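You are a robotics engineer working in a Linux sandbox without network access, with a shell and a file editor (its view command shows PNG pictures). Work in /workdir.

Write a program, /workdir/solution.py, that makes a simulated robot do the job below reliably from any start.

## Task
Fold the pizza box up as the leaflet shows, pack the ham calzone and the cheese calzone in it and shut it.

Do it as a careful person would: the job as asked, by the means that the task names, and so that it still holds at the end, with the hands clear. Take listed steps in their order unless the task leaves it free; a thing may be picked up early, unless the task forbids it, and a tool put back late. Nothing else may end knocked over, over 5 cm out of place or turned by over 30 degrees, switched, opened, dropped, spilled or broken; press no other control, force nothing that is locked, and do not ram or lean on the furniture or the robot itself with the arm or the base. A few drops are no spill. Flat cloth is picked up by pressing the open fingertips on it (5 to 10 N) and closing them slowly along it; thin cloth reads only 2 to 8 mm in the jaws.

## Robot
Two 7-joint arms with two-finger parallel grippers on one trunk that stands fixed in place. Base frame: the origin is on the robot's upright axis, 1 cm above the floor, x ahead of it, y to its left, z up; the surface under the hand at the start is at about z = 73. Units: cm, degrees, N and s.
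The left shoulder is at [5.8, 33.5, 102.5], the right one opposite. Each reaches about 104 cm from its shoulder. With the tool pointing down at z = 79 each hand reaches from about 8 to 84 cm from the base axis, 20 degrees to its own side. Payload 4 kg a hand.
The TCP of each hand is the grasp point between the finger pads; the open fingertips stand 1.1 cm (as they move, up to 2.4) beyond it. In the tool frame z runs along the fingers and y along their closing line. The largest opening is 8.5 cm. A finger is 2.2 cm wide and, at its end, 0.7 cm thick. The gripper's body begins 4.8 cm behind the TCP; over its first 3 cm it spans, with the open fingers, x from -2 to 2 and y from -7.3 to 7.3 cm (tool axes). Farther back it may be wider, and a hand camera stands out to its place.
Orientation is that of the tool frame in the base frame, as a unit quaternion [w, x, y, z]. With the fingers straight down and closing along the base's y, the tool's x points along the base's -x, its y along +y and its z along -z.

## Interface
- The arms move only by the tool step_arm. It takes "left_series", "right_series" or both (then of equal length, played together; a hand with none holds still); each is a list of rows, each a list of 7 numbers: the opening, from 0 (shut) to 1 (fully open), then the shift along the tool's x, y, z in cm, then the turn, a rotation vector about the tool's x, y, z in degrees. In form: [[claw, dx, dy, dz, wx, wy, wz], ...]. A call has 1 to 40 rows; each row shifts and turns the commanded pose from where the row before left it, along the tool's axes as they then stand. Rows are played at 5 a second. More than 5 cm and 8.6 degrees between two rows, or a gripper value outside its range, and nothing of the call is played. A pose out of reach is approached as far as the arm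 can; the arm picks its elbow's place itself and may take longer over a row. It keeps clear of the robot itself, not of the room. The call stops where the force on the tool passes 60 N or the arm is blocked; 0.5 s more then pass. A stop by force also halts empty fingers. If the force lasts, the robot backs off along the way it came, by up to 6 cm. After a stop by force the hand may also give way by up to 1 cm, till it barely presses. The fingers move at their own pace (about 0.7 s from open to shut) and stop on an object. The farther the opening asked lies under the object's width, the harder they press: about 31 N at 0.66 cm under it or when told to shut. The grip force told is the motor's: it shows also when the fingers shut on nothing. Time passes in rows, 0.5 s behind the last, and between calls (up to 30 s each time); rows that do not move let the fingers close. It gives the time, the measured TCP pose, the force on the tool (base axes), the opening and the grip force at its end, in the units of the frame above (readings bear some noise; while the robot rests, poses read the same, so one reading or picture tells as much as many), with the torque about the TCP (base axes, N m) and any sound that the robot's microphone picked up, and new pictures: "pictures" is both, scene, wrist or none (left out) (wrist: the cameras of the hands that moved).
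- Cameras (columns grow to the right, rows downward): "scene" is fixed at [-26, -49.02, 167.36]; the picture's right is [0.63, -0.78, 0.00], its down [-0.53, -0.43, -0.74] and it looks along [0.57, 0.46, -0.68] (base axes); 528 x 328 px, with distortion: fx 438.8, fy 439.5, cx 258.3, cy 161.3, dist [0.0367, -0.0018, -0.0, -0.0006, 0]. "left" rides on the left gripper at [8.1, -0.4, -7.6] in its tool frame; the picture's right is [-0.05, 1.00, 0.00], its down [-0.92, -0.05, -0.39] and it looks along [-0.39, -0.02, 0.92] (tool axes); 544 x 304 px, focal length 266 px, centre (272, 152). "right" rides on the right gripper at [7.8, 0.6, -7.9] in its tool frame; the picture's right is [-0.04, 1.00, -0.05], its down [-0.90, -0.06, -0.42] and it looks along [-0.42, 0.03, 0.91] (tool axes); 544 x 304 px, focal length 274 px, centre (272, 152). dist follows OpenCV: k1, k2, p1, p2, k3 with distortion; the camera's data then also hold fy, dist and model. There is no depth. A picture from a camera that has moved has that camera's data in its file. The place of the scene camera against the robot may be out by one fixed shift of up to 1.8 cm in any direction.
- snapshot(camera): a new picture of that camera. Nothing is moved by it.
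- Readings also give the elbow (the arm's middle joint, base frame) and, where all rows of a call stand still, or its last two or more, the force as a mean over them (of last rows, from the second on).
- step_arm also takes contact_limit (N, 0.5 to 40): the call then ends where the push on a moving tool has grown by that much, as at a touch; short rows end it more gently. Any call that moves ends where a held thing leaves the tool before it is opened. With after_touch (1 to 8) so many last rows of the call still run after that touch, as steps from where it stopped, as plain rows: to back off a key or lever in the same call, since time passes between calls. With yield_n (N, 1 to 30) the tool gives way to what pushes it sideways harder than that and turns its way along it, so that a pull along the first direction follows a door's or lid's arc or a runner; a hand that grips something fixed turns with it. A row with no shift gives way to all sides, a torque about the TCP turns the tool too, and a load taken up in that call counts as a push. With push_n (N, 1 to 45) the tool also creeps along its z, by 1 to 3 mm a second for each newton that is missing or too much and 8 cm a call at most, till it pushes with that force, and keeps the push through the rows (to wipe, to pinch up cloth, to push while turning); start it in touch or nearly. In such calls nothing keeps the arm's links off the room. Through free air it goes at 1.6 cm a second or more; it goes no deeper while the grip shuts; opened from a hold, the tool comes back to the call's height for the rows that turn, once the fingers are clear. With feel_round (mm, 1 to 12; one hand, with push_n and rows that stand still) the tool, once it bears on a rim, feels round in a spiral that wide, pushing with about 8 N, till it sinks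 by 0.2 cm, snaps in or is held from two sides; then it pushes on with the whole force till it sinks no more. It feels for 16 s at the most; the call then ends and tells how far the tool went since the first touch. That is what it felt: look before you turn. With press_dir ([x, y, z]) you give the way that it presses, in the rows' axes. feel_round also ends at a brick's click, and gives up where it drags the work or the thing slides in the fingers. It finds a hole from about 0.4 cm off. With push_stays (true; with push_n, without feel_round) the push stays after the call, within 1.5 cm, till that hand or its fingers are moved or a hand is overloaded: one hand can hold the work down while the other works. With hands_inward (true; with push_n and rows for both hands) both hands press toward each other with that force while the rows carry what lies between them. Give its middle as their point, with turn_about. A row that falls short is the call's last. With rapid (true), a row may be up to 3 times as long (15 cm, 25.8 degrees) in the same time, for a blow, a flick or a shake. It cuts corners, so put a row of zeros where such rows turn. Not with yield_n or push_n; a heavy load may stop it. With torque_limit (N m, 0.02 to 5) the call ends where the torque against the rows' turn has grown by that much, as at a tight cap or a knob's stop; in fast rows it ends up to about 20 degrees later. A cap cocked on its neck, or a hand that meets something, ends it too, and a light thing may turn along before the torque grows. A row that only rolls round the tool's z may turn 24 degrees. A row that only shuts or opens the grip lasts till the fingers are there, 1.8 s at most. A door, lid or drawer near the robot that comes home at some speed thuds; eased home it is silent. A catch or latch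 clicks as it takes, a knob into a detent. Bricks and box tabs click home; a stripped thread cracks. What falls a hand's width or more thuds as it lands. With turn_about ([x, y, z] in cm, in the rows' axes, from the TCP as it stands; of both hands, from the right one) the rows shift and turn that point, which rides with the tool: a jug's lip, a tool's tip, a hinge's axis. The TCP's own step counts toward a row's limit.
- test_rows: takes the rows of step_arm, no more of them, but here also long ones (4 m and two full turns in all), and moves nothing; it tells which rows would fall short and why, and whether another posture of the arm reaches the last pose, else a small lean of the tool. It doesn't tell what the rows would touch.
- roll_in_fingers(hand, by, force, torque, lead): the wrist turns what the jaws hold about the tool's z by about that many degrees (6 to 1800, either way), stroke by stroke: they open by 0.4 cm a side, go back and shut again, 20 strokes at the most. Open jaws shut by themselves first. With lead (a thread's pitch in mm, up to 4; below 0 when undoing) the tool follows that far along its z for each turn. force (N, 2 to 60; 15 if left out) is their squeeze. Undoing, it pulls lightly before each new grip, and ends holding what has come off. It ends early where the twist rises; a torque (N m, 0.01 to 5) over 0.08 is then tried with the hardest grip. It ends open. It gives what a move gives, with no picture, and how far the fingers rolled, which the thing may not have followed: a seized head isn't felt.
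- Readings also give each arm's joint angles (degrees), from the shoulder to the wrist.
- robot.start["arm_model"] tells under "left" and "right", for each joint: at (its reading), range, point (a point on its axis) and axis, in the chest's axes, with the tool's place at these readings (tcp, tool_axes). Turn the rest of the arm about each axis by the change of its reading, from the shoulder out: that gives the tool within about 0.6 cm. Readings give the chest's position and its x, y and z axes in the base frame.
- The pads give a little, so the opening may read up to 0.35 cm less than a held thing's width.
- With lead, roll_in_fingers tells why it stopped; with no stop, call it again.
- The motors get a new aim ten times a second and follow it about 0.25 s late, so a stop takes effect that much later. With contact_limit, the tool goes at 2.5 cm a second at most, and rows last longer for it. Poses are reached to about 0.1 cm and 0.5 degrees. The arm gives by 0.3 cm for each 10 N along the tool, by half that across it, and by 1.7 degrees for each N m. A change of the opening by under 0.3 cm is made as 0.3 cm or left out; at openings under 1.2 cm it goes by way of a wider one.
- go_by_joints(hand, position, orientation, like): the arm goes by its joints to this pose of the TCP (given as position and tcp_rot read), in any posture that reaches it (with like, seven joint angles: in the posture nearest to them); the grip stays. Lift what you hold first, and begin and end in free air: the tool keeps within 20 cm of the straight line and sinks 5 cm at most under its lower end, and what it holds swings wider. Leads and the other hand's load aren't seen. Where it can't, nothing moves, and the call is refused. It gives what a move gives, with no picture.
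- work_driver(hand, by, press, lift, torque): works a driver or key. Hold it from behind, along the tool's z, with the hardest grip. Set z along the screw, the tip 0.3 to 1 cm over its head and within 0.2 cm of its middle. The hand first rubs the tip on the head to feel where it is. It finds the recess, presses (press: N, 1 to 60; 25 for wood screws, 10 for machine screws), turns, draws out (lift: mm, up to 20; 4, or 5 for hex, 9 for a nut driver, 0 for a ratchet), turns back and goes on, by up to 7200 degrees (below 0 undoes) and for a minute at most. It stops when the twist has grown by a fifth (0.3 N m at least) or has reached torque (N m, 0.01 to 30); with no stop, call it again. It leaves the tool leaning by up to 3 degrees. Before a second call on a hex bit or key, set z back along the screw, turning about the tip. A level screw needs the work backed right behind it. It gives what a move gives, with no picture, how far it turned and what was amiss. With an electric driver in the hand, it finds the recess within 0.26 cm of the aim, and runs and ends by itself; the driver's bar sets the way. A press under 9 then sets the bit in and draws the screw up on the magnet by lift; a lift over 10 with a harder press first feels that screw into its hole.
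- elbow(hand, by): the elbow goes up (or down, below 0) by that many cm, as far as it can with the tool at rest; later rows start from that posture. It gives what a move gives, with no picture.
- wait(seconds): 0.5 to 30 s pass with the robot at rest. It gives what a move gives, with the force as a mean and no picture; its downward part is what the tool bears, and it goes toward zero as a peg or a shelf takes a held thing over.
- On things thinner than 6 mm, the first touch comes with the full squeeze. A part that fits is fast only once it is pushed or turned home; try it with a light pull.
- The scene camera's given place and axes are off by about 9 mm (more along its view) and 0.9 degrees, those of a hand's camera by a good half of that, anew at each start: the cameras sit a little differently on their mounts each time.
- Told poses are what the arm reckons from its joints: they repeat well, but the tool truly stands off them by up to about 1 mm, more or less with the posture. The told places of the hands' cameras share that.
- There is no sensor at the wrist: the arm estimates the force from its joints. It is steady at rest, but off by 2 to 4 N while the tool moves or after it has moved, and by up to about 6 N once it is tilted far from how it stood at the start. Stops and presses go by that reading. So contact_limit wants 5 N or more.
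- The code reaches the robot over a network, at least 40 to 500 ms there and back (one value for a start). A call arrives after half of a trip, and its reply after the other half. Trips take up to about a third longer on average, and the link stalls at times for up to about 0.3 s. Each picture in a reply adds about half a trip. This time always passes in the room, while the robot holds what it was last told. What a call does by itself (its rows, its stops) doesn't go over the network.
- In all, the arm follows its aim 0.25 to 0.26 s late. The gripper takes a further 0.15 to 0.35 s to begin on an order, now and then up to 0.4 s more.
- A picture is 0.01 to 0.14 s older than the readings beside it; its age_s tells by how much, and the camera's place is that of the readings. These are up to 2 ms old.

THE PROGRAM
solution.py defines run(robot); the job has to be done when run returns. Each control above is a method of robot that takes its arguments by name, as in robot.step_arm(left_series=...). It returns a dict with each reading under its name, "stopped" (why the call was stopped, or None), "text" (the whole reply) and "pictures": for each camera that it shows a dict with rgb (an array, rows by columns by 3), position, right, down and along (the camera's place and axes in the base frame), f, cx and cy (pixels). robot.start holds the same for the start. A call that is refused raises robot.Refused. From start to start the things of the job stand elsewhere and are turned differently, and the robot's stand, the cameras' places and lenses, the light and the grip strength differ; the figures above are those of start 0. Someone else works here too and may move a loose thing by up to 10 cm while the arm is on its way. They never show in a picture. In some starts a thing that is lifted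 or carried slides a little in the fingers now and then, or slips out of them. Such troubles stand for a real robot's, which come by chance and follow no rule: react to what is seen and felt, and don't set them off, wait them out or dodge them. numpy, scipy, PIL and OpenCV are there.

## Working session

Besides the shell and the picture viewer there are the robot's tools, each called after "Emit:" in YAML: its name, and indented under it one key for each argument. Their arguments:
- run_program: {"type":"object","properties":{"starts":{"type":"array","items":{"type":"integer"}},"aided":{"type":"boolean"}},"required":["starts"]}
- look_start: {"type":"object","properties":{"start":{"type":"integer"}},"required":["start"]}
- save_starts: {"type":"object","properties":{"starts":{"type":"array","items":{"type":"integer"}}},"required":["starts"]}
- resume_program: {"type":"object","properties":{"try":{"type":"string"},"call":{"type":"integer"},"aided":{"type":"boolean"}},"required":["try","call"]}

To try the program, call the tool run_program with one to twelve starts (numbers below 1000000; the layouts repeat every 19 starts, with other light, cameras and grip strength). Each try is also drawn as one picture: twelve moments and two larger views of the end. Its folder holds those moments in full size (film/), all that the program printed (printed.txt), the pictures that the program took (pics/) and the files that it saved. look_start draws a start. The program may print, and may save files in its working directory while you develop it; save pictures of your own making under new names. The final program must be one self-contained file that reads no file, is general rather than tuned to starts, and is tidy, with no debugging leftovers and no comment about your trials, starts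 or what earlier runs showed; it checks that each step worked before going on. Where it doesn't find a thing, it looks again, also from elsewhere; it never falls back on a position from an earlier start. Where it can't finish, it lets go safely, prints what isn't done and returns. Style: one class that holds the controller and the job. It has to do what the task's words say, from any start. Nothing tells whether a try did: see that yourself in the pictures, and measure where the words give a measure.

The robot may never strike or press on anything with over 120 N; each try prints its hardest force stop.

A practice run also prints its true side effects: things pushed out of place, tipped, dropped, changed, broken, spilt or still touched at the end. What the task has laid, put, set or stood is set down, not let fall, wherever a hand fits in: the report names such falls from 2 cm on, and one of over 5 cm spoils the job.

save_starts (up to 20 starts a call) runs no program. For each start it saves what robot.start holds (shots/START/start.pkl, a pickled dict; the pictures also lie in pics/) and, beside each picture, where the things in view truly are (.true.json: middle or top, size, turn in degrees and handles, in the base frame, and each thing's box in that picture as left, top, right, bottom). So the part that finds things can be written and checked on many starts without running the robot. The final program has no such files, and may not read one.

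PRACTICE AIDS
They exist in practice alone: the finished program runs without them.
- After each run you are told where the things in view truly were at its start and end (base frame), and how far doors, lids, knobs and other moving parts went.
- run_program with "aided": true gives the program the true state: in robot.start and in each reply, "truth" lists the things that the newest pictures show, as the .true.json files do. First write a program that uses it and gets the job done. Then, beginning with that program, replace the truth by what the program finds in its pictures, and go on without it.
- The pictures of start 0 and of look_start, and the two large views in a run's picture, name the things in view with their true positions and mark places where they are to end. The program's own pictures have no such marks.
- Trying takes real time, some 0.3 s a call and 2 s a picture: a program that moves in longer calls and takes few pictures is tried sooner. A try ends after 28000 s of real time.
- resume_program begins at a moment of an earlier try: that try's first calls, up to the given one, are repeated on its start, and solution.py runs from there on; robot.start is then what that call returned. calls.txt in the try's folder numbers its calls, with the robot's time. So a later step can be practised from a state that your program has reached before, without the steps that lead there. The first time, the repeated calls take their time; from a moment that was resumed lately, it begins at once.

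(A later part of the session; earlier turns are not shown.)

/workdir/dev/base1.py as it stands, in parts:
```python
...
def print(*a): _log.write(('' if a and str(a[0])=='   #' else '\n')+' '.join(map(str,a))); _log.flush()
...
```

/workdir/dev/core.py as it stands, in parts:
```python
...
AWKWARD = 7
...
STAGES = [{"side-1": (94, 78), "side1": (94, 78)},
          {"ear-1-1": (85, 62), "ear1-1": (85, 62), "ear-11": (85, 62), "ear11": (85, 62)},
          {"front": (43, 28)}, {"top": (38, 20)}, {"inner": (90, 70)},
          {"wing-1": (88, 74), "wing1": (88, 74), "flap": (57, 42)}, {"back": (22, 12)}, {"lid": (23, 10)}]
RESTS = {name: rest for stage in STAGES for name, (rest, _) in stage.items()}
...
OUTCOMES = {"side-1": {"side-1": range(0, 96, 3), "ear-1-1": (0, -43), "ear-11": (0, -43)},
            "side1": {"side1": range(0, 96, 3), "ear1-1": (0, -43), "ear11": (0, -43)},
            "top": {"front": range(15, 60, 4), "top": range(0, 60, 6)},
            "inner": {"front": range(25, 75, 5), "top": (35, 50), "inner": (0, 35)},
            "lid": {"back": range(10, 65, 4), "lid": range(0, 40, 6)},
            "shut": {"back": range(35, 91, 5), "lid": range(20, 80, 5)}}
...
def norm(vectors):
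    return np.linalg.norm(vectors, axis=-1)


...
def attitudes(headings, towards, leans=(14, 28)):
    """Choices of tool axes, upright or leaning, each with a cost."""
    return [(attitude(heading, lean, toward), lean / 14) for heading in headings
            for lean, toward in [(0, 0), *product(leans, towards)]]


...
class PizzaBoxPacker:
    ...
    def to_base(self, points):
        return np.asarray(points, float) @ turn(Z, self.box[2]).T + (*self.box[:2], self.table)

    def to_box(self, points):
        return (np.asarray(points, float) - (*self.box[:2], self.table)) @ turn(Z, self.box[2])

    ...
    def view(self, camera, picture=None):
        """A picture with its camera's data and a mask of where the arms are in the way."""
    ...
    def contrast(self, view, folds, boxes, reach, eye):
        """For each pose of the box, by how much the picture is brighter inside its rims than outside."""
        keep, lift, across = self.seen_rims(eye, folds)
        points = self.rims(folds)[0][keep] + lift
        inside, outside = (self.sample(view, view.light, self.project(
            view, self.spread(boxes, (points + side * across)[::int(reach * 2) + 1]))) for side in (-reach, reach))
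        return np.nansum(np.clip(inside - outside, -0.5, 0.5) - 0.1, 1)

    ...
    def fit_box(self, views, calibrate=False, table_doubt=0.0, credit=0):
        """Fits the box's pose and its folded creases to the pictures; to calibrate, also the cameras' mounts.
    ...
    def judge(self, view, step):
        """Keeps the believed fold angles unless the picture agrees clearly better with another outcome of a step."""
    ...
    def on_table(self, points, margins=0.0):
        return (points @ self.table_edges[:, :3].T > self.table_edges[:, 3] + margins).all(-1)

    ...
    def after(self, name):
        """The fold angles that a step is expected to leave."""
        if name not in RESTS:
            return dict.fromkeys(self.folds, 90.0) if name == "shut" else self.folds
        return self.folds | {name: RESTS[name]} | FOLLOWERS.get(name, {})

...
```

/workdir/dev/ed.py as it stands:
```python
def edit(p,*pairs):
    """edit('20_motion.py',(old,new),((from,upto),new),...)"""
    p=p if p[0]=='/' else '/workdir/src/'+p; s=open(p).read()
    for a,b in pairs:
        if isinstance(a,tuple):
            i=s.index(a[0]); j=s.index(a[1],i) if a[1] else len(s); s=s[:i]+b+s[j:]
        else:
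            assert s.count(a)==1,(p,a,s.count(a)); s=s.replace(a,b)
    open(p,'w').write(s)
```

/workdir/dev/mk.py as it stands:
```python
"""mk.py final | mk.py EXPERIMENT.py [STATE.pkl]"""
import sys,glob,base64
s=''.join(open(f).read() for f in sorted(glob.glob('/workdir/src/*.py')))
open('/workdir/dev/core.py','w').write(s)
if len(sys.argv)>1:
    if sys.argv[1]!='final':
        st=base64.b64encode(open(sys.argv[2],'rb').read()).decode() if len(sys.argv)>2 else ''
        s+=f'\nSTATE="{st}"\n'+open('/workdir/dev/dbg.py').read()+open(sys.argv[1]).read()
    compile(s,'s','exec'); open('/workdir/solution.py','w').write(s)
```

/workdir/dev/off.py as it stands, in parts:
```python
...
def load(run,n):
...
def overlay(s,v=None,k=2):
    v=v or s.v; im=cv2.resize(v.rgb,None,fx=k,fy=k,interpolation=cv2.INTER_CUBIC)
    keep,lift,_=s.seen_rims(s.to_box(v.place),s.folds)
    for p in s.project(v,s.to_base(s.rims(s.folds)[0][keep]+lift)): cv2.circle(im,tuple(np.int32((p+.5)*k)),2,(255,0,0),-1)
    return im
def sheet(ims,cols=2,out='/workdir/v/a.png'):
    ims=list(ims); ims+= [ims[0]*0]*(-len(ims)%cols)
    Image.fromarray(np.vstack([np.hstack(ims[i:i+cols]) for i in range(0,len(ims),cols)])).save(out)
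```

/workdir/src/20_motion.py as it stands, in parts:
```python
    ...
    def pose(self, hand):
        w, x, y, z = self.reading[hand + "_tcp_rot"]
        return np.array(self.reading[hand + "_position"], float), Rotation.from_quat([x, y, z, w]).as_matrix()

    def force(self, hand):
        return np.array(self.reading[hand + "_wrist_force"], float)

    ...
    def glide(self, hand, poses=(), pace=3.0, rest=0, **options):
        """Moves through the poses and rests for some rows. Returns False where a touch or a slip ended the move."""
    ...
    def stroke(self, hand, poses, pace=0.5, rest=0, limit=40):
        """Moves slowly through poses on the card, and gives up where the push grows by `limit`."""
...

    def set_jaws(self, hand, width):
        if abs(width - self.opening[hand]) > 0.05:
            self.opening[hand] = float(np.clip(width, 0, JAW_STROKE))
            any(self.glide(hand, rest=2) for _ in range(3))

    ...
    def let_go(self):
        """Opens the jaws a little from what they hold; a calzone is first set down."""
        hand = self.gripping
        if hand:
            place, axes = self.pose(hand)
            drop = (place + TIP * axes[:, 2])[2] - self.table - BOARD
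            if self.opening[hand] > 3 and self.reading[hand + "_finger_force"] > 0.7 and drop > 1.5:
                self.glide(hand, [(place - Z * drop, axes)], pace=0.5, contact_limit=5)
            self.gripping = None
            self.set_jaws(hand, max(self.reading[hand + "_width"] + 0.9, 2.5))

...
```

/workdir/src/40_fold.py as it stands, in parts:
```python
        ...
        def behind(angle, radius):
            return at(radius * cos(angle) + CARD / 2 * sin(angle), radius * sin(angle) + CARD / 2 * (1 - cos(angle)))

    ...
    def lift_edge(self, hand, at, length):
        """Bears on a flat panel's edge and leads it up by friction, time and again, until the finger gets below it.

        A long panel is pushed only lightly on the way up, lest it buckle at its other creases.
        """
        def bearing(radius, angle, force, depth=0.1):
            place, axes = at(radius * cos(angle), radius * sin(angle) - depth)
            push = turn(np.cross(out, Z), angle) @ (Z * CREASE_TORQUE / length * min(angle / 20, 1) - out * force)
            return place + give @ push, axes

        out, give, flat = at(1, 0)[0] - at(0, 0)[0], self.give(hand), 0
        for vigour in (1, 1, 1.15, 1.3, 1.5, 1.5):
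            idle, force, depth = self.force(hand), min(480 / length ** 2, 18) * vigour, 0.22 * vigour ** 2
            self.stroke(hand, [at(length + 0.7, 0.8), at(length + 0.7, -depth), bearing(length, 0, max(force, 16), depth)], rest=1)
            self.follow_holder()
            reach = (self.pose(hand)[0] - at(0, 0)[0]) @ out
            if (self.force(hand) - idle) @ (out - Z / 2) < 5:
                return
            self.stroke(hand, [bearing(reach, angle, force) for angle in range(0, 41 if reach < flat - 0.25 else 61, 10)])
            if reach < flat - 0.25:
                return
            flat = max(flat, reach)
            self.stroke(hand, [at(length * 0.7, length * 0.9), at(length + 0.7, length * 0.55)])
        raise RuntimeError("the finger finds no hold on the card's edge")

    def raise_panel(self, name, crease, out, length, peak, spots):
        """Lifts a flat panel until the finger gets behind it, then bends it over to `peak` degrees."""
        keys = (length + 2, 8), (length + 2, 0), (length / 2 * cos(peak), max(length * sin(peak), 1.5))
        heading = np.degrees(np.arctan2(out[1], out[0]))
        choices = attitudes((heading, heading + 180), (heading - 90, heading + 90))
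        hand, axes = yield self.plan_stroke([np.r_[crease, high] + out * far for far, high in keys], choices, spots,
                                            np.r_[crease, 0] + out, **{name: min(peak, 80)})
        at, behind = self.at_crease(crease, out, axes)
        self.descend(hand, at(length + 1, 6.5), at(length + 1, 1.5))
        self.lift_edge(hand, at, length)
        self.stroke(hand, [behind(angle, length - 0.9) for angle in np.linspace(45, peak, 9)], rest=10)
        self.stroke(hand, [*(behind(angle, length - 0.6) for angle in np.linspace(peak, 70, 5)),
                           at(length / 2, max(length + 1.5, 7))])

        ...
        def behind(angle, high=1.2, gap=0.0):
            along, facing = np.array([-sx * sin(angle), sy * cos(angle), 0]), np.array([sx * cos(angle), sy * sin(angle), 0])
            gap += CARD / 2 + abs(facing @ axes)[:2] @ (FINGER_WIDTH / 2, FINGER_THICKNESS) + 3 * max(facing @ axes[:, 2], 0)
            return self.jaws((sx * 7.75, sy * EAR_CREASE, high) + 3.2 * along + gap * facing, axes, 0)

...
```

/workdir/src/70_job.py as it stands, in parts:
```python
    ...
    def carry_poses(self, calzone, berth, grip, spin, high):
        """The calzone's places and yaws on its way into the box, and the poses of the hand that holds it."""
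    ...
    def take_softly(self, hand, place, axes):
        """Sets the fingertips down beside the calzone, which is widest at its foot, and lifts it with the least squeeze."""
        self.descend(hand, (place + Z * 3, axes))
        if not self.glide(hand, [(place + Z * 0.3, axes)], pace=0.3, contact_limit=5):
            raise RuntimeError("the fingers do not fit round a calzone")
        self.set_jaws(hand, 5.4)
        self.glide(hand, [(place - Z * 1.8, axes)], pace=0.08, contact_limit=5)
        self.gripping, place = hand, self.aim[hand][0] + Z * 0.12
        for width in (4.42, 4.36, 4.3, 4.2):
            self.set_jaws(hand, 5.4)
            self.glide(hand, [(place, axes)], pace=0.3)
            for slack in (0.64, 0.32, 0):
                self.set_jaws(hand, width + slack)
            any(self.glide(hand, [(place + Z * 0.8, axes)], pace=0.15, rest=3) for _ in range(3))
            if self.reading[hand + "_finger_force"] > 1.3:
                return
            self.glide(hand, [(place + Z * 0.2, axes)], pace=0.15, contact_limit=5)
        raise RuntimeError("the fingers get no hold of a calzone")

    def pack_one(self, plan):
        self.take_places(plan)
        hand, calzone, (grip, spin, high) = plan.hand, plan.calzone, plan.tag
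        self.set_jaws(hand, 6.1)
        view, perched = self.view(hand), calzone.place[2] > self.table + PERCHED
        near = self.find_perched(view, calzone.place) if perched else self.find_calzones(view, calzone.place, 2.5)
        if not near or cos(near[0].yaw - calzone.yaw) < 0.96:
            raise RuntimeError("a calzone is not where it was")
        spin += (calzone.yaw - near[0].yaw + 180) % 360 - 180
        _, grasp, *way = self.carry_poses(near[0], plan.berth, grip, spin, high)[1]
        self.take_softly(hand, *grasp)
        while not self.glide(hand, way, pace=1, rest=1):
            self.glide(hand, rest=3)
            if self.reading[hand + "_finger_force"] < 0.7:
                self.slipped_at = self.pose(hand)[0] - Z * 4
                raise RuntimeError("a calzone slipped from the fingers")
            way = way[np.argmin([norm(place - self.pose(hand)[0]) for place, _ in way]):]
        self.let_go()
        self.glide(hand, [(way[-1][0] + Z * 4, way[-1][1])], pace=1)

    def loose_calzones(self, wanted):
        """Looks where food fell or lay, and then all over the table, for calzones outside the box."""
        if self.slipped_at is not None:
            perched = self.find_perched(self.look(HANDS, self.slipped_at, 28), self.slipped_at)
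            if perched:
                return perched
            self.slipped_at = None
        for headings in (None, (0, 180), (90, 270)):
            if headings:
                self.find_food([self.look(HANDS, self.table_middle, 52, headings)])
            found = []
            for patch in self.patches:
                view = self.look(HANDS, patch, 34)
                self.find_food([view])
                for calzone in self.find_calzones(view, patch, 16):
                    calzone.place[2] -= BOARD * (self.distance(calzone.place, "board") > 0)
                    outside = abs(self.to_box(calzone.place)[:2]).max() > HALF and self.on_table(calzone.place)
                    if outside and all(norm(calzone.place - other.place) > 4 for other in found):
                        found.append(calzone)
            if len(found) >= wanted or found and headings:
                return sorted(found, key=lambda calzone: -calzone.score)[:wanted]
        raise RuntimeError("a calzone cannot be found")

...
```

View /workdir/v/a.png

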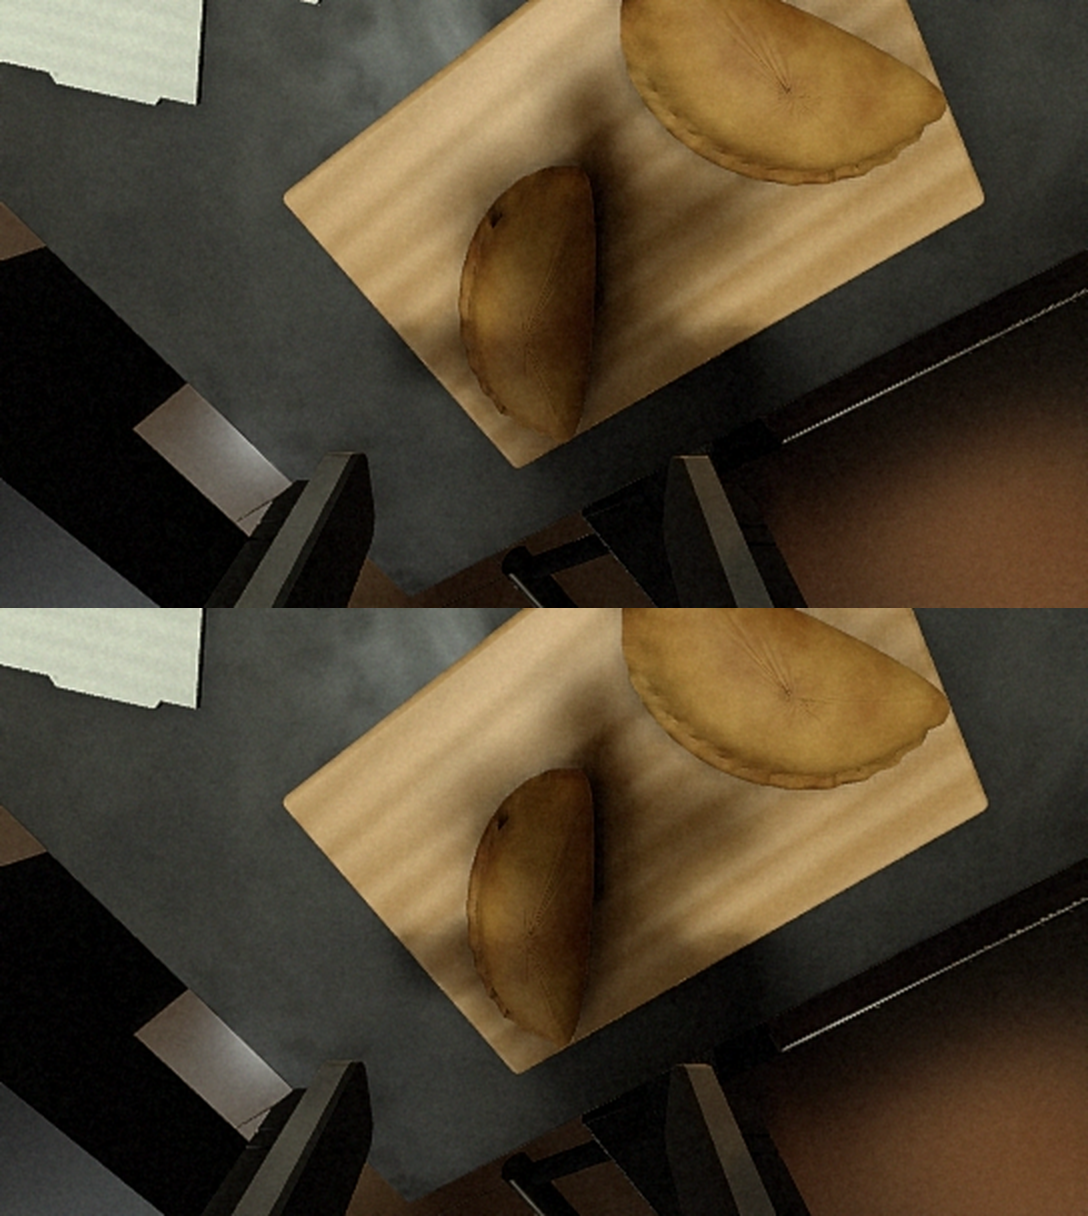

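```bash
cd /workdir && for r in 27 44 52; do echo == $r; cut -c1-170 runs/072_start$r/log.txt | head -70; done
```

```text
== 27
11 touch_blank  r c0.2 lean 0 
  track 13 0.58 moved[-0.6  0.7 -0.4] err[-0.6 -0.6 -0.6]
survey 16 box[ 40.7  12.3 -89.5] err[ 0.   0.1 -0.2] table 74.62/74.65
16 raise_panel side-1  l c2.2 lean 0 26
30 step t=93.6 l[-5.9  0.1  2.3] F[-3 -2  3]  # LS=148 LFE=-38 LBE=-38 {'stopped': 'stopped in row 26 (left hand): the force on the tool changed by as much as was asked; 
!! 30 something is in the left hand's way < perform perform raise_panel stroke
  inspect 36 0.88 err[ 0.1 -0.1 -0.6] LS=0/78 RS=0/0 LFE=0/-24 LBE=0/-24
36 raise_panel side-1  l c1.8 lean 0 26
  track 43 0.47 moved[ 0.  -0.  -1.5] err[ 0.1 -0.1 -0.8]
!! 49 the work is out of reach < perform perform take_places
  inspect 52 0.94 err[ 0.1 -0.1 -0.5] LS=91/93 RS=0/0
54 slide_box [ 44.8  17.1 -39.7] l c0.6 lean 0 
  inspect 66 0.85 err[ 0.  -0.3 -0.4] 
66 raise_panel side1  l c2.7 lean 14 26
  inspect 86 0.88 err[-0.  -0.3 -0.6] LS=89/90 RS=89/89
86 turn_ear 1 1  l c0.7 lean 0 14
98 turn_ear -1 1  l c1.1 lean 0 14
110 turn_ear 1 -1  r c0.8 lean 0 14
122 turn_ear -1 -1  r c1.5 lean 0 26
  inspect 137 0.79 err[ 0.1 -0.2 -0.4] LFE=85/84 RFE=86/85 LBE=86/88 RBE=83/84
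137 raise_panel front  r c1.9 lean 0 26
  inspect 163 0.74 err[-0.  -0.1  0. ] FW=46/41 WT=0/10
163 crease_top  r c1.2 lean 0 14
  inspect 184 0.80 err[ 0.  -0.1 -0.3] WT=37/42
184 roll_inner_wall  r c2.2 lean 0 26
198 step t=593.0 r[-2.  -7.1  0.9] F[1 8 1] w1.37 g44  # WT=77 {'heard': 'click, click'}
  inspect 209 0.79 err[-0.  -0.2 -0.5] WT=90/77 IW=90/102
213 slide_box [57.2 12.5 59.5] l c0.4 lean 0 
  track 215 0.75 moved[-0.4 -0.5  0.4] err[ 0.  -0.8 -0.1]
  inspect 224 0.69 err[-0.2  0.  -0.1] WT=90/77 IW=90/102
224 raise_panel wing1  l c2.1 lean 0 26
242 raise_panel wing-1  r c3.0 lean 0 26
258 raise_panel flap  r c3.9 lean 28 14
REFUSED go_by_joints gaps 6.7/5.6/8.3 13.8/8.7/8.7
  inspect 278 0.91 err[-0.3 -0.1 -0.3] WT=90/77 IW=90/102 LW=89/90 RW=92/93 FL=53/54
278 crease_back  l c1.8 lean 20 14
  inspect 299 0.73 err[-0.2 -0.1 -0.6] WT=90/77 IW=90/101 BW=20/26 LID=0/-10
299 raise_back  l c5.2 lean 14 38
  track 308 0.86 moved[0. 0. 0.] err[ 0.7  2.2 -9.4]
!! 308 the box is not where it was < perform perform track_box track_box
  inspect 316 0.76 err[-0.2  0.  -0.5] BW=13/24 LID=0/-12
318 slide_box [49.7 12.4 28.1] l c0.4 lean 0 
  inspect 330 0.67 err[-0.1 -0.2 -0.4] BW=13/24 LID=0/-12
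330 raise_back  l c3.2 lean 0 38
  inspect 346 0.72 err[-0.1 -0.2 -0.6] LID=24/24
  inspect 348 0.76 err[-0.  -0.3 -0.5] 
354 pack [53.8 -9.1 75.6] 108 2.9 l c3.2 l0 spin10 h5.7
360 step t=1047.9 l[ -6.2 -20.6   1.1] F[0 1 0] w6.17 g0  #  {'stopped': 'stopped in row 15 (left hand): the force on the tool changed by as much as was asked; the '}
  inspect 372 0.65 err[ 0.1 -0.2 -0.1] 
375 pack [ 44.  -10.4  75.6] 195 -2.9 r c3.5 l0 spin-77 h5.7
381 step t=1098.5 r[-15.8 -17.1   1. ] F[ 1 -4  2] w6.12 g0  #  {'stopped': 'stopped in row 15 (right hand): the force on the tool changed by as much as was asked; the'}
  inspect 394 0.68 err[-0.  -0.2 -0.2] 
394 shut_lid  l c1.9 lean 0 
  inspect 412 0.88 err[-0.1  1.2 -0.5] LID=79/93
DONE 412 1197.8 LID=79/93 FL=90/87
== 44
11 touch_blank  r c0.1 lean 0 
  track 13 0.78 moved[-0.3  0.8 -0.2] err[-0.7  0.3 -0.3]
survey 16 box[ 43.   18.3 -45.5] err[ 0.1  0.  -0.2] table 74.82/74.95
16 raise_panel side1  l c2.7 lean 14 14
34 raise_panel side-1  l c4.1 lean 28 14
  inspect 56 0.95 err[ 0.  -0.3 -0.3] LS=91/91 RS=90/90
56 turn_ear -1 1  l c1.1 lean 0 14
68 turn_ear 1 1  l c0.8 lean 0 14
81 turn_ear 1 -1  r c1.1 lean 0 14
94 turn_ear -1 -1  r c1.7 lean 14 14
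  inspect 109 0.87 err[ 0.2  0.  -0.2] LFE=86/84 RFE=-45/86 LBE=87/86 RBE=89/88
109 turn_ear 1 -1  r c1.2 lean 0 14
  inspect 124 0.91 err[ 0.1 -0.3 -0.3] LFE=86/84 RFE=-45/90 LBE=85/86 RBE=88/88
124 turn_ear 1 -1  r c1.3 lean 0 14
  inspect 139 0.85 err[-0.  -0.2 -0.3] LFE=86/84 RFE=85/90 LBE=85/86 RBE=88/88
139 raise_panel front  r c1.6 lean 0 26
  inspect 168 0.87 err[ 0.1 -0.   0. ] FW=46/42 WT=0/8
168 crease_top  r c1.1 lean 0 14
  inspect 188 0.92 err[ 0.1 -0.1 -0.3] WT=39/41
188 roll_inner_wall  r c2.2 lean 0 26
201 step t=636.6 r[-2.1 -7.5  0.9] F[ -1 -10   4] w1.23 g35  # WT=79 IW=101 {'heard': 'click, click'}
  inspect 213 0.83 err[ 0.1 -0.  -0.4] WT=90/79 IW=90/100
215 slide_box [ 57.7  20.9 104.6] l c1.2 lean 0 
  inspect 228 0.81 err[-0.2  0.  -0.3] WT=90/79 IW=90/100
228 raise_panel flap  r c1.6 lean 0 26
245 raise_panel wing1  l c2.5 lean 14 14
262 raise_panel wing-1  r c3.9 lean 0 26
  inspect 282 0.92 err[-0.3  0.2 -0.6] WT=90/79 LW=89/90 RW=89/90 FL=57/57
282 crease_back  r c1.3 lean 10 14
  inspect 302 0.88 err[-0.2  0.1 -0.4] WT=90/79 IW=90/100 BW=21/22
304 slide_box [51.6 14.1 44.5] l c0.8 lean 0 
  inspect 316 0.88 err[-0.1 -0.1 -0.4] WT=90/79 IW=90/100
316 raise_back  l c4.3 lean 14 38
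  inspect 335 0.68 err[-0.  -0.1 -0. ] LID=29/23
  inspect 337 0.69 err[-0.1 -0.1 -0. ] 
342 pack [51.3 -8.  75.8] 123 2.9 r c3.5 l0 spin12 h5.7
350 step t=1079.3 r[-15.5 -16.1   1. ] F[-1  1  2] w6.12 g0  #  {'stopped': 'stopped in row 14 (right hand): the force on the tool changed by as much as was asked; the'}
  inspect 364 0.81 err[-0.1 -0.1 -0.4] 
366 pack [ 41.3 -10.5  75.8] 57 -2.9 r c4.3 l15 spin-103 h5.7
373 step t=1130.5 r[-24.4 -10.4   1.3] F[-1  0  2] w6.16 g0  #  {'stopped': 'stopped in row 14 (right hand): the force on the tool changed by as much as was asked; the'}
  inspect 385 0.85 err[-0.3 -0.  -0.5] 
387 pack [ 41.  -10.5  75.8] 57 -2.9 r c4.7 l15 spin-103 h5.7
393 step t=1185.2 r[-24.5 -10.5   1.3] F[-2  0  1] w6.12 g0  #  {'stopped': 'stopped in row 13 (right hand): the force on the tool changed by as much as was asked; the'}
!! 408 a calzone slipped from the fingers < pack_one pack_one
  inspect 413 0.84 err[-0.3 -0.  -0.4] 
413 shut_lid  r c2.6 lean 14 
  inspect 429 0.87 err[-0.2  0.   0. ] 
DONE 429 1293.5 BW=89/87 LID=93/92 FL=90/87
== 52
12 touch_blank  l c0.2 lean 0 
survey 18 box[ 52.3  36.9 -87.3] err[0.1 0.2 0.3] table 74.75/74.75
18 raise_panel side-1  l c5.0 lean 0 26
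!! 40 the work is out of reach < perform perform take_places
  inspect 43 0.97 err[0.1 0.2 0.4] LS=90/89 RS=0/0
46 slide_box [ 46.8  36.6 -68.1] l c0.5 lean 0 
  inspect 57 0.94 err[ 0.   0.1 -0.1] 
57 raise_panel side1  r c5.0 lean 28 14
  inspect 83 0.94 err[0.2 0.1 0. ] LS=89/89 RS=88/88
83 turn_ear 1 -1  r c1.7 lean 14 14
95 turn_ear -1 1  l c3.5 lean 0 14
109 turn_ear -1 -1  l c5.9 lean 14 14
122 turn_ear 1 1  l c5.9 lean 0 26
  inspect 139 0.89 err[0.2 0.  0.4] LFE=83/81 RFE=84/83 LBE=85/85 RBE=88/87
141 slide_box [ 48.1  39.  -86.9] l c0.3 lean 0 
  inspect 152 0.91 err[0.1 0.  0.2] 
152 raise_panel front  r c3.3 lean 28 14
  inspect 171 0.87 err[0.1 0.1 0.2] FW=0/0
171 raise_panel front  r c3.2 lean 28 14
  inspect 187 0.87 err[0.1 0.  0.4] FW=0/-0
187 raise_panel front  r c3.2 lean 28 14
  inspect 203 0.90 err[0.1 0.1 0.4] FW=0/0
203 raise_panel front  r c3.2 lean 28 14
  inspect 219 0.90 err[0.1 0.1 0.5] FW=0/0
219 raise_panel front  r c3.2 lean 28 14
  inspect 235 0.90 err[0.1 0.1 0.1] FW=0/0
235 raise_panel front  r c3.2 lean 28 14
  inspect 251 0.89 err[0.1 0.1 0.1] FW=0/0
251 raise_panel front  r c3.2 lean 28 14
  inspect 267 0.89 err[0.1 0.1 0.2] FW=0/-0
Traceback (most recent call last):
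  File "solution.py", line 1588, in run
    try: main(robot)
  File "solution.py", line 1594, in main
    s.do_job(); log('DONE',s.robot.n,s.reading['t'],s.ferr(['back','lid','flap']))
  File "solution.py", line 1464, in do_job
    self.fold(stage)
  File "solution.py", line 1426, in fold
    raise RuntimeError(f"the box is not folded ({', '.join(todo)}): {trouble}")
RuntimeError: the box is not folded (front): it springs back too far
```

```bash
cd /workdir/dev && cat off.py ed.py && cat > /tmp/e1.py <<'E'
from ed import edit
edit('20_motion.py',
('''    def set_jaws(self, hand, width):''','''    def touches(self, hand, pose, pace):
        """Feels its way toward a pose. Returns whether something stopped it twice at the same place."""
        stop = np.inf
        while not self.glide(hand, [pose], pace, contact_limit=5):
            if norm(self.aim[hand][0] - stop) < 0.12:
                return True
            stop = self.aim[hand][0]
        return False

    def set_jaws(self, hand, width):'''),
('''            if self.opening[hand] > 3 and self.reading[hand + "_finger_force"] > 0.7 and drop > 1.5:
                self.glide(hand, [(place - Z * drop, axes)], pace=0.5, contact_limit=5)
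''','''            if self.opening[hand] > 3 and drop > 1.5:
                self.touches(hand, (place - Z * drop, axes), 0.4)
'''))
edit('40_fold.py',
('''            if (self.force(hand) - idle) @ (out - Z / 2) < 5:
                return
''','''            if (self.force(hand) - idle) @ (out - Z / 2) < 5:
                if flat or vigour > 1.4:
                    return
                continue
'''),
('''        choices = attitudes((heading, heading + 180), (heading - 90, heading + 90))
''','''        overhangs = not self.on_table(self.to_base(np.r_[crease, 0] + out * (length + 1)), 1)
        choices = [(axes, cost + AWKWARD * overhangs)
                   for axes, cost in attitudes((heading, heading + 180), (heading - 90, heading + 90))]
'''),
('''        self.stroke(hand, [behind(angle, length - 0.9) for angle in np.linspace(45, peak, 9)], rest=10)
        self.stroke(hand, [*(behind(angle, length - 0.6) for angle in np.linspace(peak, 70, 5)),
''','''        self.glide(hand, [behind(angle, length - 0.9) for angle in np.linspace(45, peak, 9)], 0.5, 10, contact_limit=40)
        self.stroke(hand, [*(behind(angle, length - 0.6) for angle in np.linspace(min(peak, 150), 70, 5)),
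'''))
edit('70_job.py',
(('''        if not self.glide(hand, [(place + Z * 0.3, axes)], pace=0.3, contact_limit=5):''','''    def pack_one'''),
'''        if self.touches(hand, (place + Z * 0.3, axes), 0.3):
            raise RuntimeError("the fingers do not fit round a calzone")
        self.set_jaws(hand, 5.4)
        self.touches(hand, (place - Z * 1.8, axes), 0.08)
        self.gripping, place = hand, self.aim[hand][0] + Z * 0.22
        for width in (4.44, 4.3, 4.16):
            for slack in (0.96, 0.64, 0.32, 0):
                self.glide(hand, [(place, axes, width + slack)])
            any(self.glide(hand, [(place + Z * 0.8, axes)], pace=0.15) for _ in range(3))
            if np.mean([self.robot.wait(seconds=0.5)[hand + "_finger_force"] for _ in range(4)]) > 0.7:
                return
            self.touches(hand, (place + Z * 0.1, axes), 0.15)
        raise RuntimeError("the fingers get no hold of a calzone")

'''),
(('''        _, grasp, *way = self.carry_poses''','''    def loose_calzones'''),
'''        _, grasp, *way, goal = self.carry_poses(near[0], plan.berth, grip, spin, high)[1]
        self.take_softly(hand, *grasp)
        while not self.glide(hand, way, pace=1):
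            self.slipped_at = self.pose(hand)[0] - Z * 4
            way = way[np.argmin([norm(place - self.pose(hand)[0]) for place, _ in way]):]
        self.touches(hand, goal, 0.3)
        self.let_go()
        self.glide(hand, way[-1:], pace=1)

'''))
E
PYTHONPATH=. python3 /tmp/e1.py && python3 mk.py && sed -n '/def take_softly/,/def loose_calzones/p' ../src/70_job.py
```

```text
"""Offline access to the views saved by Shadow."""
import sys,glob,pickle,json,time
from core import *
from PIL import Image
np.set_printoptions(precision=1,suppress=True,linewidth=200)
def load(run,n):
    d=f'/workdir/runs/{run}'; reading,T,B,D=pickle.load(open(f'{d}/view{n}.pkl','rb'))
    s=PizzaBoxPacker.__new__(PizzaBoxPacker); s.__dict__.update(D); s.reading=reading; s.T=T; s.B=B
    eyes={h:s.pose(h)[0]+s.pose(h)[1]@s.cameras[h][0] for h in HANDS}
    F=[f for f in sorted(glob.glob(d+'/pics/*t.png'),key=lambda p:int(p.split('/')[-1].split('_')[0])) if norm(json.load(open(f[:-4]+'.json'))['position']-eyes[f.split('_')[-1][:-4]])<.15]
    ns=sorted(int(f.split('view')[-1][:-4]) for f in glob.glob(d+'/view*.pkl')); A=sorted(glob.glob(d+'/pics/*t.png'),key=lambda p:int(p.split('/')[-1].split('_')[0]))
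    f=min(F,key=lambda f:abs(A.index(f)-len(A)-ns.index(n)+len(ns)))
    pic=json.load(open(f[:-4]+'.json')); pic['rgb']=np.array(Image.open(f).convert('RGB')); s.file=f
    s.v=s.view(f.split('_')[-1][:-4],pic); s.v.rgb=pic['rgb']
    return s
def overlay(s,v=None,k=2):
    v=v or s.v; im=cv2.resize(v.rgb,None,fx=k,fy=k,interpolation=cv2.INTER_CUBIC)
    keep,lift,_=s.seen_rims(s.to_box(v.place),s.folds)
    for p in s.project(v,s.to_base(s.rims(s.folds)[0][keep]+lift)): cv2.circle(im,tuple(np.int32((p+.5)*k)),2,(255,0,0),-1)
    return im
def sheet(ims,cols=2,out='/workdir/v/a.png'):
    ims=list(ims); ims+= [ims[0]*0]*(-len(ims)%cols)
    Image.fromarray(np.vstack([np.hstack(ims[i:i+cols]) for i in range(0,len(ims),cols)])).save(out)
def edit(p,*pairs):
    """edit('20_motion.py',(old,new),((from,upto),new),...)"""
    p=p if p[0]=='/' else '/workdir/src/'+p; s=open(p).read()
    for a,b in pairs:
        if isinstance(a,tuple):
            i=s.index(a[0]); j=s.index(a[1],i) if a[1] else len(s); s=s[:i]+b+s[j:]
        else:
            assert s.count(a)==1,(p,a,s.count(a)); s=s.replace(a,b)
    open(p,'w').write(s)
    def take_softly(self, hand, place, axes):
        """Sets the fingertips down beside the calzone, which is widest at its foot, and lifts it with the least squeeze."""
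        self.descend(hand, (place + Z * 3, axes))
        if self.touches(hand, (place + Z * 0.3, axes), 0.3):
            raise RuntimeError("the fingers do not fit round a calzone")
        self.set_jaws(hand, 5.4)
        self.touches(hand, (place - Z * 1.8, axes), 0.08)
        self.gripping, place = hand, self.aim[hand][0] + Z * 0.22
        for width in (4.44, 4.3, 4.16):
            for slack in (0.96, 0.64, 0.32, 0):
                self.glide(hand, [(place, axes, width + slack)])
            any(self.glide(hand, [(place + Z * 0.8, axes)], pace=0.15) for _ in range(3))
            if np.mean([self.robot.wait(seconds=0.5)[hand + "_finger_force"] for _ in range(4)]) > 0.7:
                return
            self.touches(hand, (place + Z * 0.1, axes), 0.15)
        raise RuntimeError("the fingers get no hold of a calzone")

    def pack_one(self, plan):
        self.take_places(plan)
        hand, calzone, (grip, spin, high) = plan.hand, plan.calzone, plan.tag
        self.set_jaws(hand, 6.1)
        view, perched = self.view(hand), calzone.place[2] > self.table + PERCHED
        near = self.find_perched(view, calzone.place) if perched else self.find_calzones(view, calzone.place, 2.5)
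        if not near or cos(near[0].yaw - calzone.yaw) < 0.96:
            raise RuntimeError("a calzone is not where it was")
        spin += (calzone.yaw - near[0].yaw + 180) % 360 - 180
        _, grasp, *way, goal = self.carry_poses(near[0], plan.berth, grip, spin, high)[1]
        self.take_softly(hand, *grasp)
        while not self.glide(hand, way, pace=1):
            self.slipped_at = self.pose(hand)[0] - Z * 4
            way = way[np.argmin([norm(place - self.pose(hand)[0]) for place, _ in way]):]
        self.touches(hand, goal, 0.3)
        self.let_go()
        self.glide(hand, way[-1:], pace=1)

    def loose_calzones(self, wanted):
```

```bash
cd /workdir/dev && cat > /tmp/e2.py <<'E'
from ed import edit
edit('20_motion.py',
(('''        stop = np.inf
''','''        return False

    def set_jaws'''),'''        short = np.inf
        while not self.glide(hand, [pose], pace, contact_limit=5):
            short, before = norm(pose[0] - self.aim[hand][0]), short
            if short > before - 0.12:
                return True
'''))
E
PYTHONPATH=. python3 /tmp/e2.py && python3 mk.py && cat > /tmp/j1.py <<'E'
from off import *
NM={'side-1':'left side','side1':'right side','ear-1-1':'left front ear','ear1-1':'right front ear','ear-11':'left back ear','ear11':'right back ear','front':'front wall','top':'wall top','inner':'inner wall','back':'back wall','lid':'lid','wing-1':'left lid wing','wing1':'right lid wing','flap':'lid flap'}
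ims=[]
for run,n,steps in (('072_start44',109,['ear1-1']),('072_start44',124,['ear1-1']),('072_start27',36,['side-1']),('072_start27',299,['back']),('072_start27',308,[]),('072_start27',412,['shut'])):
    s=load(run,n); f0=dict(s.folds); b0=s.box
    tf={k:s.T[v]['now'] if v in s.T else f0[k] for k,v in NM.items()}
    tf={k:v*(abs(v)>2) for k,v in tf.items()}
    sh0=s.fit_box([s.v]); b1=s.box; s.folds=dict(f0)
    for st in steps: s.judge(s.v,st)
    jf=dict(s.folds); shj=s.fit_box([s.v]); ims.append(overlay(s,k=1.5))
    s.folds=dict(tf); s.box=b1; sht=s.fit_box([s.v])
    print(run,n,f'believed {sh0:.2f} judged {shj:.2f} true {sht:.2f}',b0-s.B,b1-s.B,{k:(round(f0[k]),round(jf[k]),round(tf[k])) for k in tf if abs(jf[k]-tf[k])>8})
sheet(ims)
E
PYTHONPATH=. python3 /tmp/j1.py
```

```text
Traceback (most recent call last):
  File "/tmp/j1.py", line 1, in <module>
    from off import *
  File "/workdir/dev/off.py", line 3, in <module>
    from core import *
  File "/workdir/dev/core.py", line 14, in <module>
    import cv2
ModuleNotFoundError: No module named 'cv2'
```

View /workdir/v/a.png

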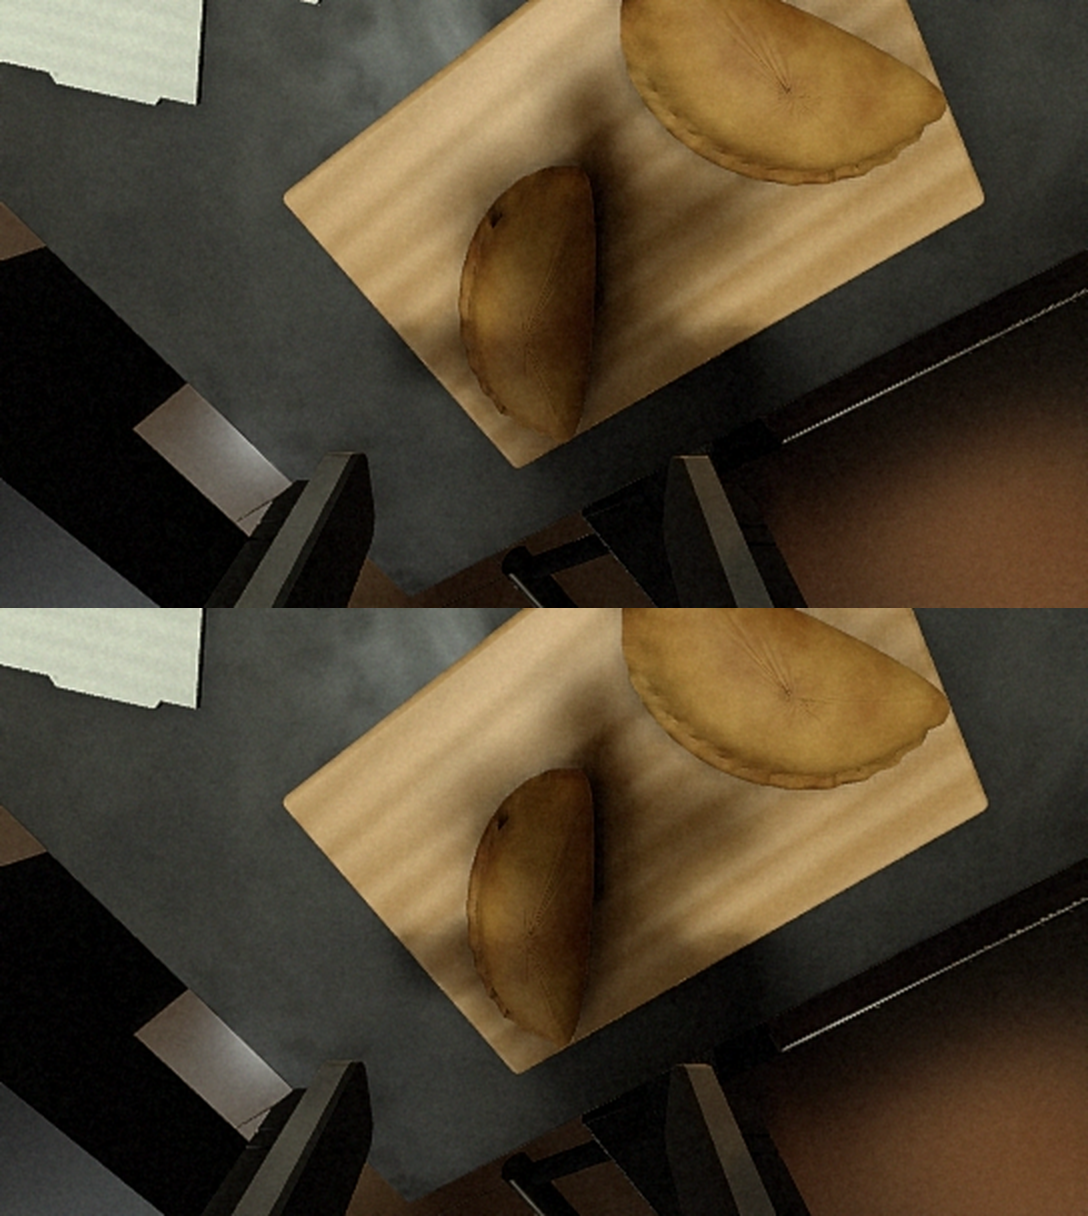

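```bash
cd /workdir/dev && cat > py <<'E'
#!/bin/sh
cd /workdir/dev; PYTHONPATH=/workdir/dev:$PYTHONPATH exec python3 "$@"
E
chmod +x py; ./py /tmp/j1.py
```

```text
072_start44 109 believed 0.82 judged 0.88 true 0.83 [-0.2 -0.1 -0.4] [ 0.2 -0.1 -0.2] {'ear1-1': (85, -45, 86)}
072_start44 124 believed 0.87 judged 0.92 true 0.88 [ 0.  -0.1 -0.4] [-0.2 -0.2 -0.3] {'ear1-1': (85, -45, 90)}
072_start27 36 believed 0.88 judged 0.88 true 0.92 [-0.1 -0.1 -0.7] [-0.1 -0.1 -0.5] {'side-1': (0, 0, 78), 'ear-1-1': (0, 0, -24), 'ear-11': (0, 0, -24)}
072_start27 299 believed 0.72 judged 0.73 true 0.71 [-0.   0.1  0.3] [-0.1 -0.2 -0.6] {'top': (90, 90, 77), 'inner': (90, 90, 101), 'lid': (0, 0, -10)}
072_start27 308 believed 0.77 judged 0.77 true 0.78 [-1.5  1.7 -9.4] [-0.   0.  -0.4] {}
072_start27 412 believed 0.90 judged 0.88 true 0.89 [-0.5  0.9 -0.5] [-0.6  0.9 -0.5] {'back': (90, 102, 90), 'lid': (90, 79, 93)}
```

View /workdir/v/a.png

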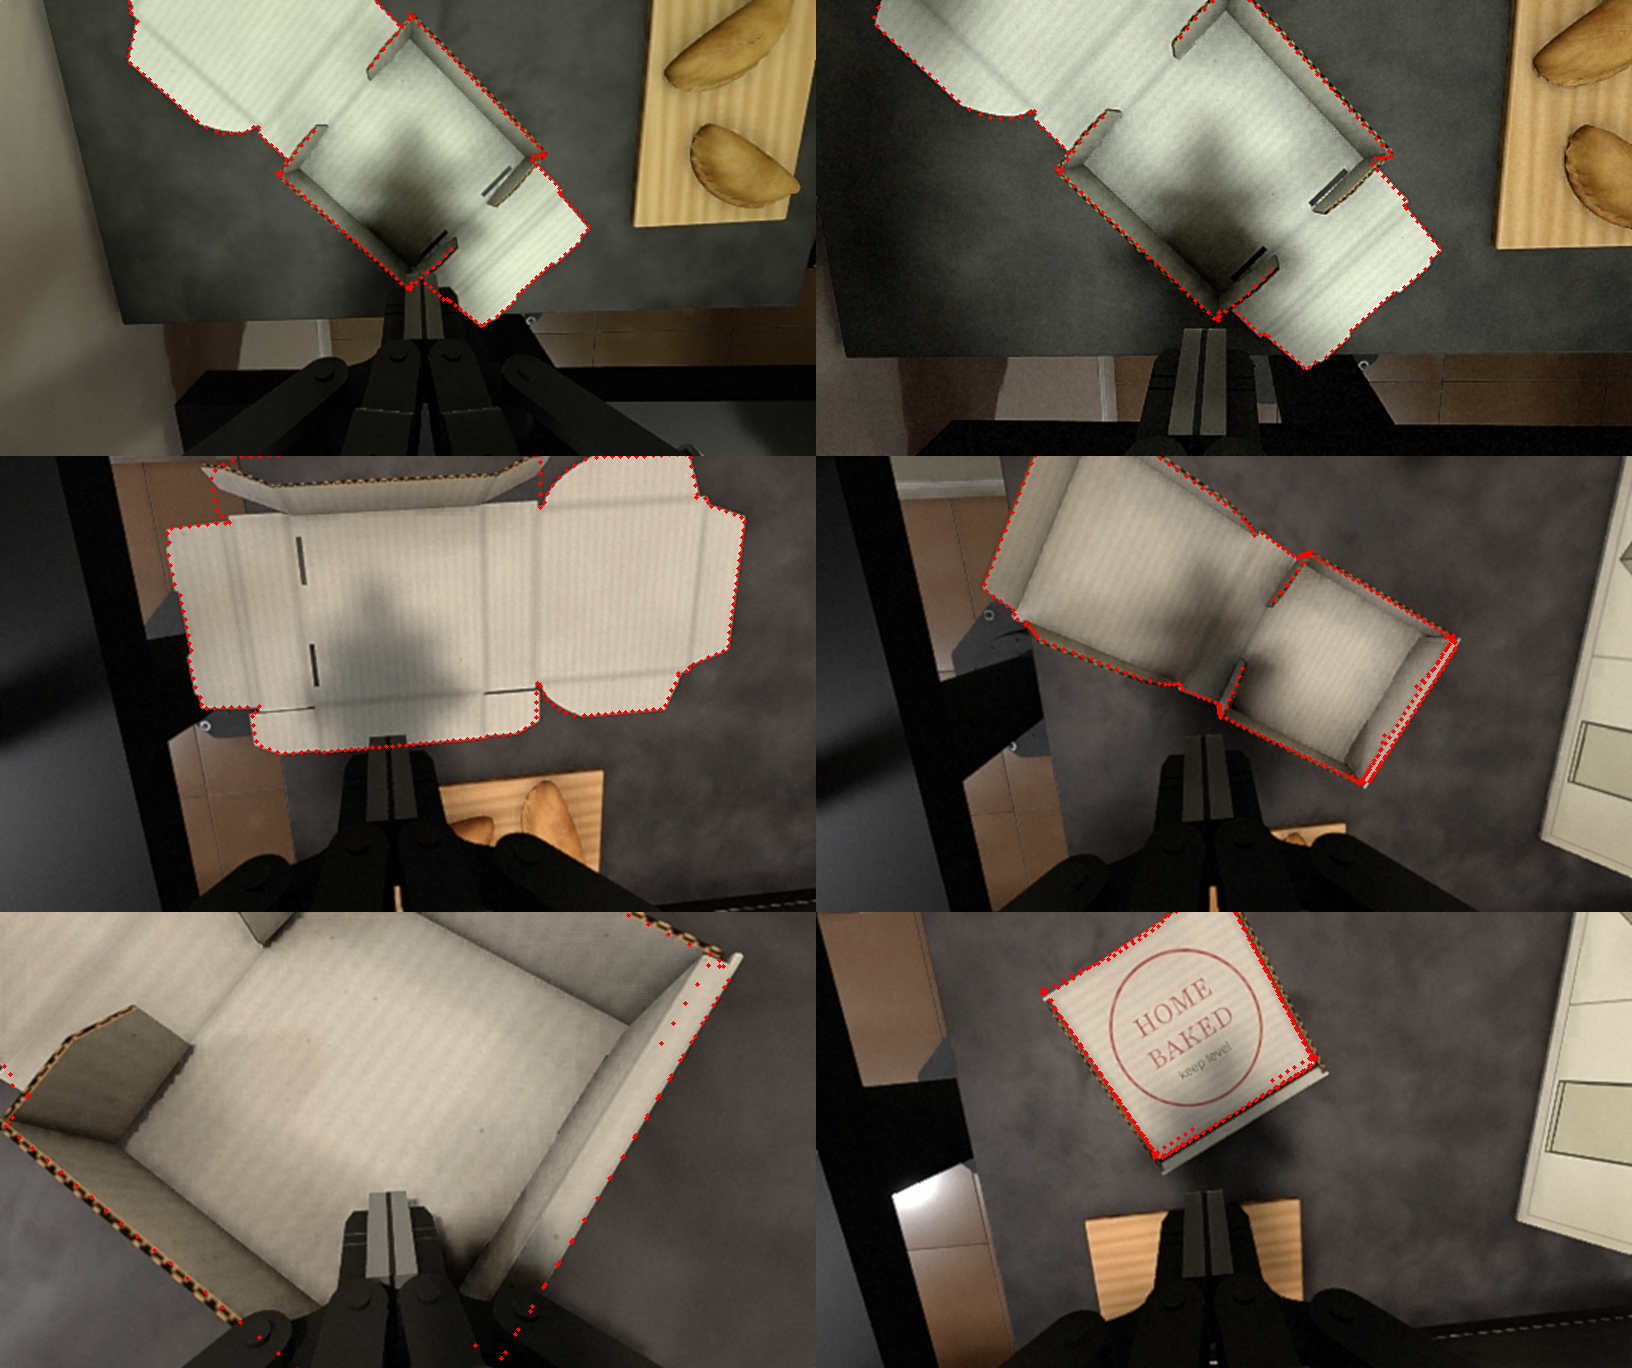

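```bash
cd /workdir/dev && nproc && cat > judge2.py <<'E'
from off import *
import re,os
from multiprocessing import Pool
NM={'side-1':'left side','side1':'right side','ear-1-1':'left front ear','ear1-1':'right front ear','ear-11':'left back ear','ear11':'right back ear','front':'front wall','top':'wall top','inner':'inner wall','back':'back wall','lid':'lid','wing-1':'left lid wing','wing1':'right lid wing','flap':'lid flap'}
LEAST={k:v[1] for st in STAGES for k,v in st.items()}
def cands(s,view,step):
    box, spans, fits = s.box, OUTCOMES.get(step, {step: range(-45 * ("ear" in step), 96, 3)}), []
    f0=dict(s.folds)
    rival = max((s.folds | dict(zip(spans, a)) for a in product(*spans.values())), key=lambda folds: s.contrast(view, folds, box[None], 0.2, s.to_box(view.place)))
    for folds in (f0, s.after(step), rival):
        s.folds=dict(folds); s.fit_box([view]); b,e=s.last; fd=(abs(e)<.2)&(b[0].weights>.2)
        fits.append((fd.sum(),len(fd),s.folds[step]>=LEAST[step],round(s.folds[step]))); s.box=box
    s.folds=f0
    return fits
def one(a):
    run,n=a
    try: s=load(run,n)
    except Exception as e: return []
    if not all(v in s.T for k,v in NM.items() if k in('side1','side-1','front','back')): return []
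    tf={k:s.T[v]['now'] if v in s.T else s.folds.get(k,0) for k,v in NM.items()}
    if tf['lid']>60: return []
    s.folds=dict.fromkeys(RESTS,0.); done=[];nxt=[]; before={}
    for st in STAGES:
        d=[k for k in st if tf[k]>=LEAST[k]]
        if d: done=d; prev=dict(s.folds)
        for k in d: s.folds=s.after(k)
        if len(d)<len(st): nxt=[k for k in st if k not in d]; break
    base=dict(s.folds); out=[]
    def test(k,folds,truth,bel):
        s.box=s.B+(.2,-.2,.5); s.folds=dict(folds); s.fit_box([s.v]); s.folds=dict(folds)
        out.append((run,n,k,truth,bel,round(tf[k]),cands(s,s.v,k)))
    for k in done:
        test(k,base,True,True)
        s.folds=dict(prev)
        for o in done:
            if o!=k: s.folds=s.after(o)
        test(k,dict(s.folds),True,False)
    for k in nxt:
        s.folds=dict(base); test(k,s.after(k),False,True); test(k,base,False,False)
    return out
jobs=[]
for d in sorted(glob.glob('/workdir/runs/0[5-7]*/')):
    if os.path.exists(d+'log.txt'):
        for n in re.findall(r'inspect (\d+)',open(d+'log.txt').read()):
            if os.path.exists(d+f'view{n}.pkl'): jobs.append((d.split('/')[-2],int(n)))
print(len(jobs)); jobs=jobs[::-1][:260]
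with Pool(os.cpu_count()) as p: R=sum(p.map(one,jobs,1),[])
pickle.dump(R,open('/tmp/judge.pkl','wb')); print(len(R))
E
time OMP_NUM_THREADS=1 OPENBLAS_NUM_THREADS=1 timeout 570 ./py judge2.py
```

```text
2
378
real	9m30.018s
user	0m0.483s
sys	0m0.098s
```

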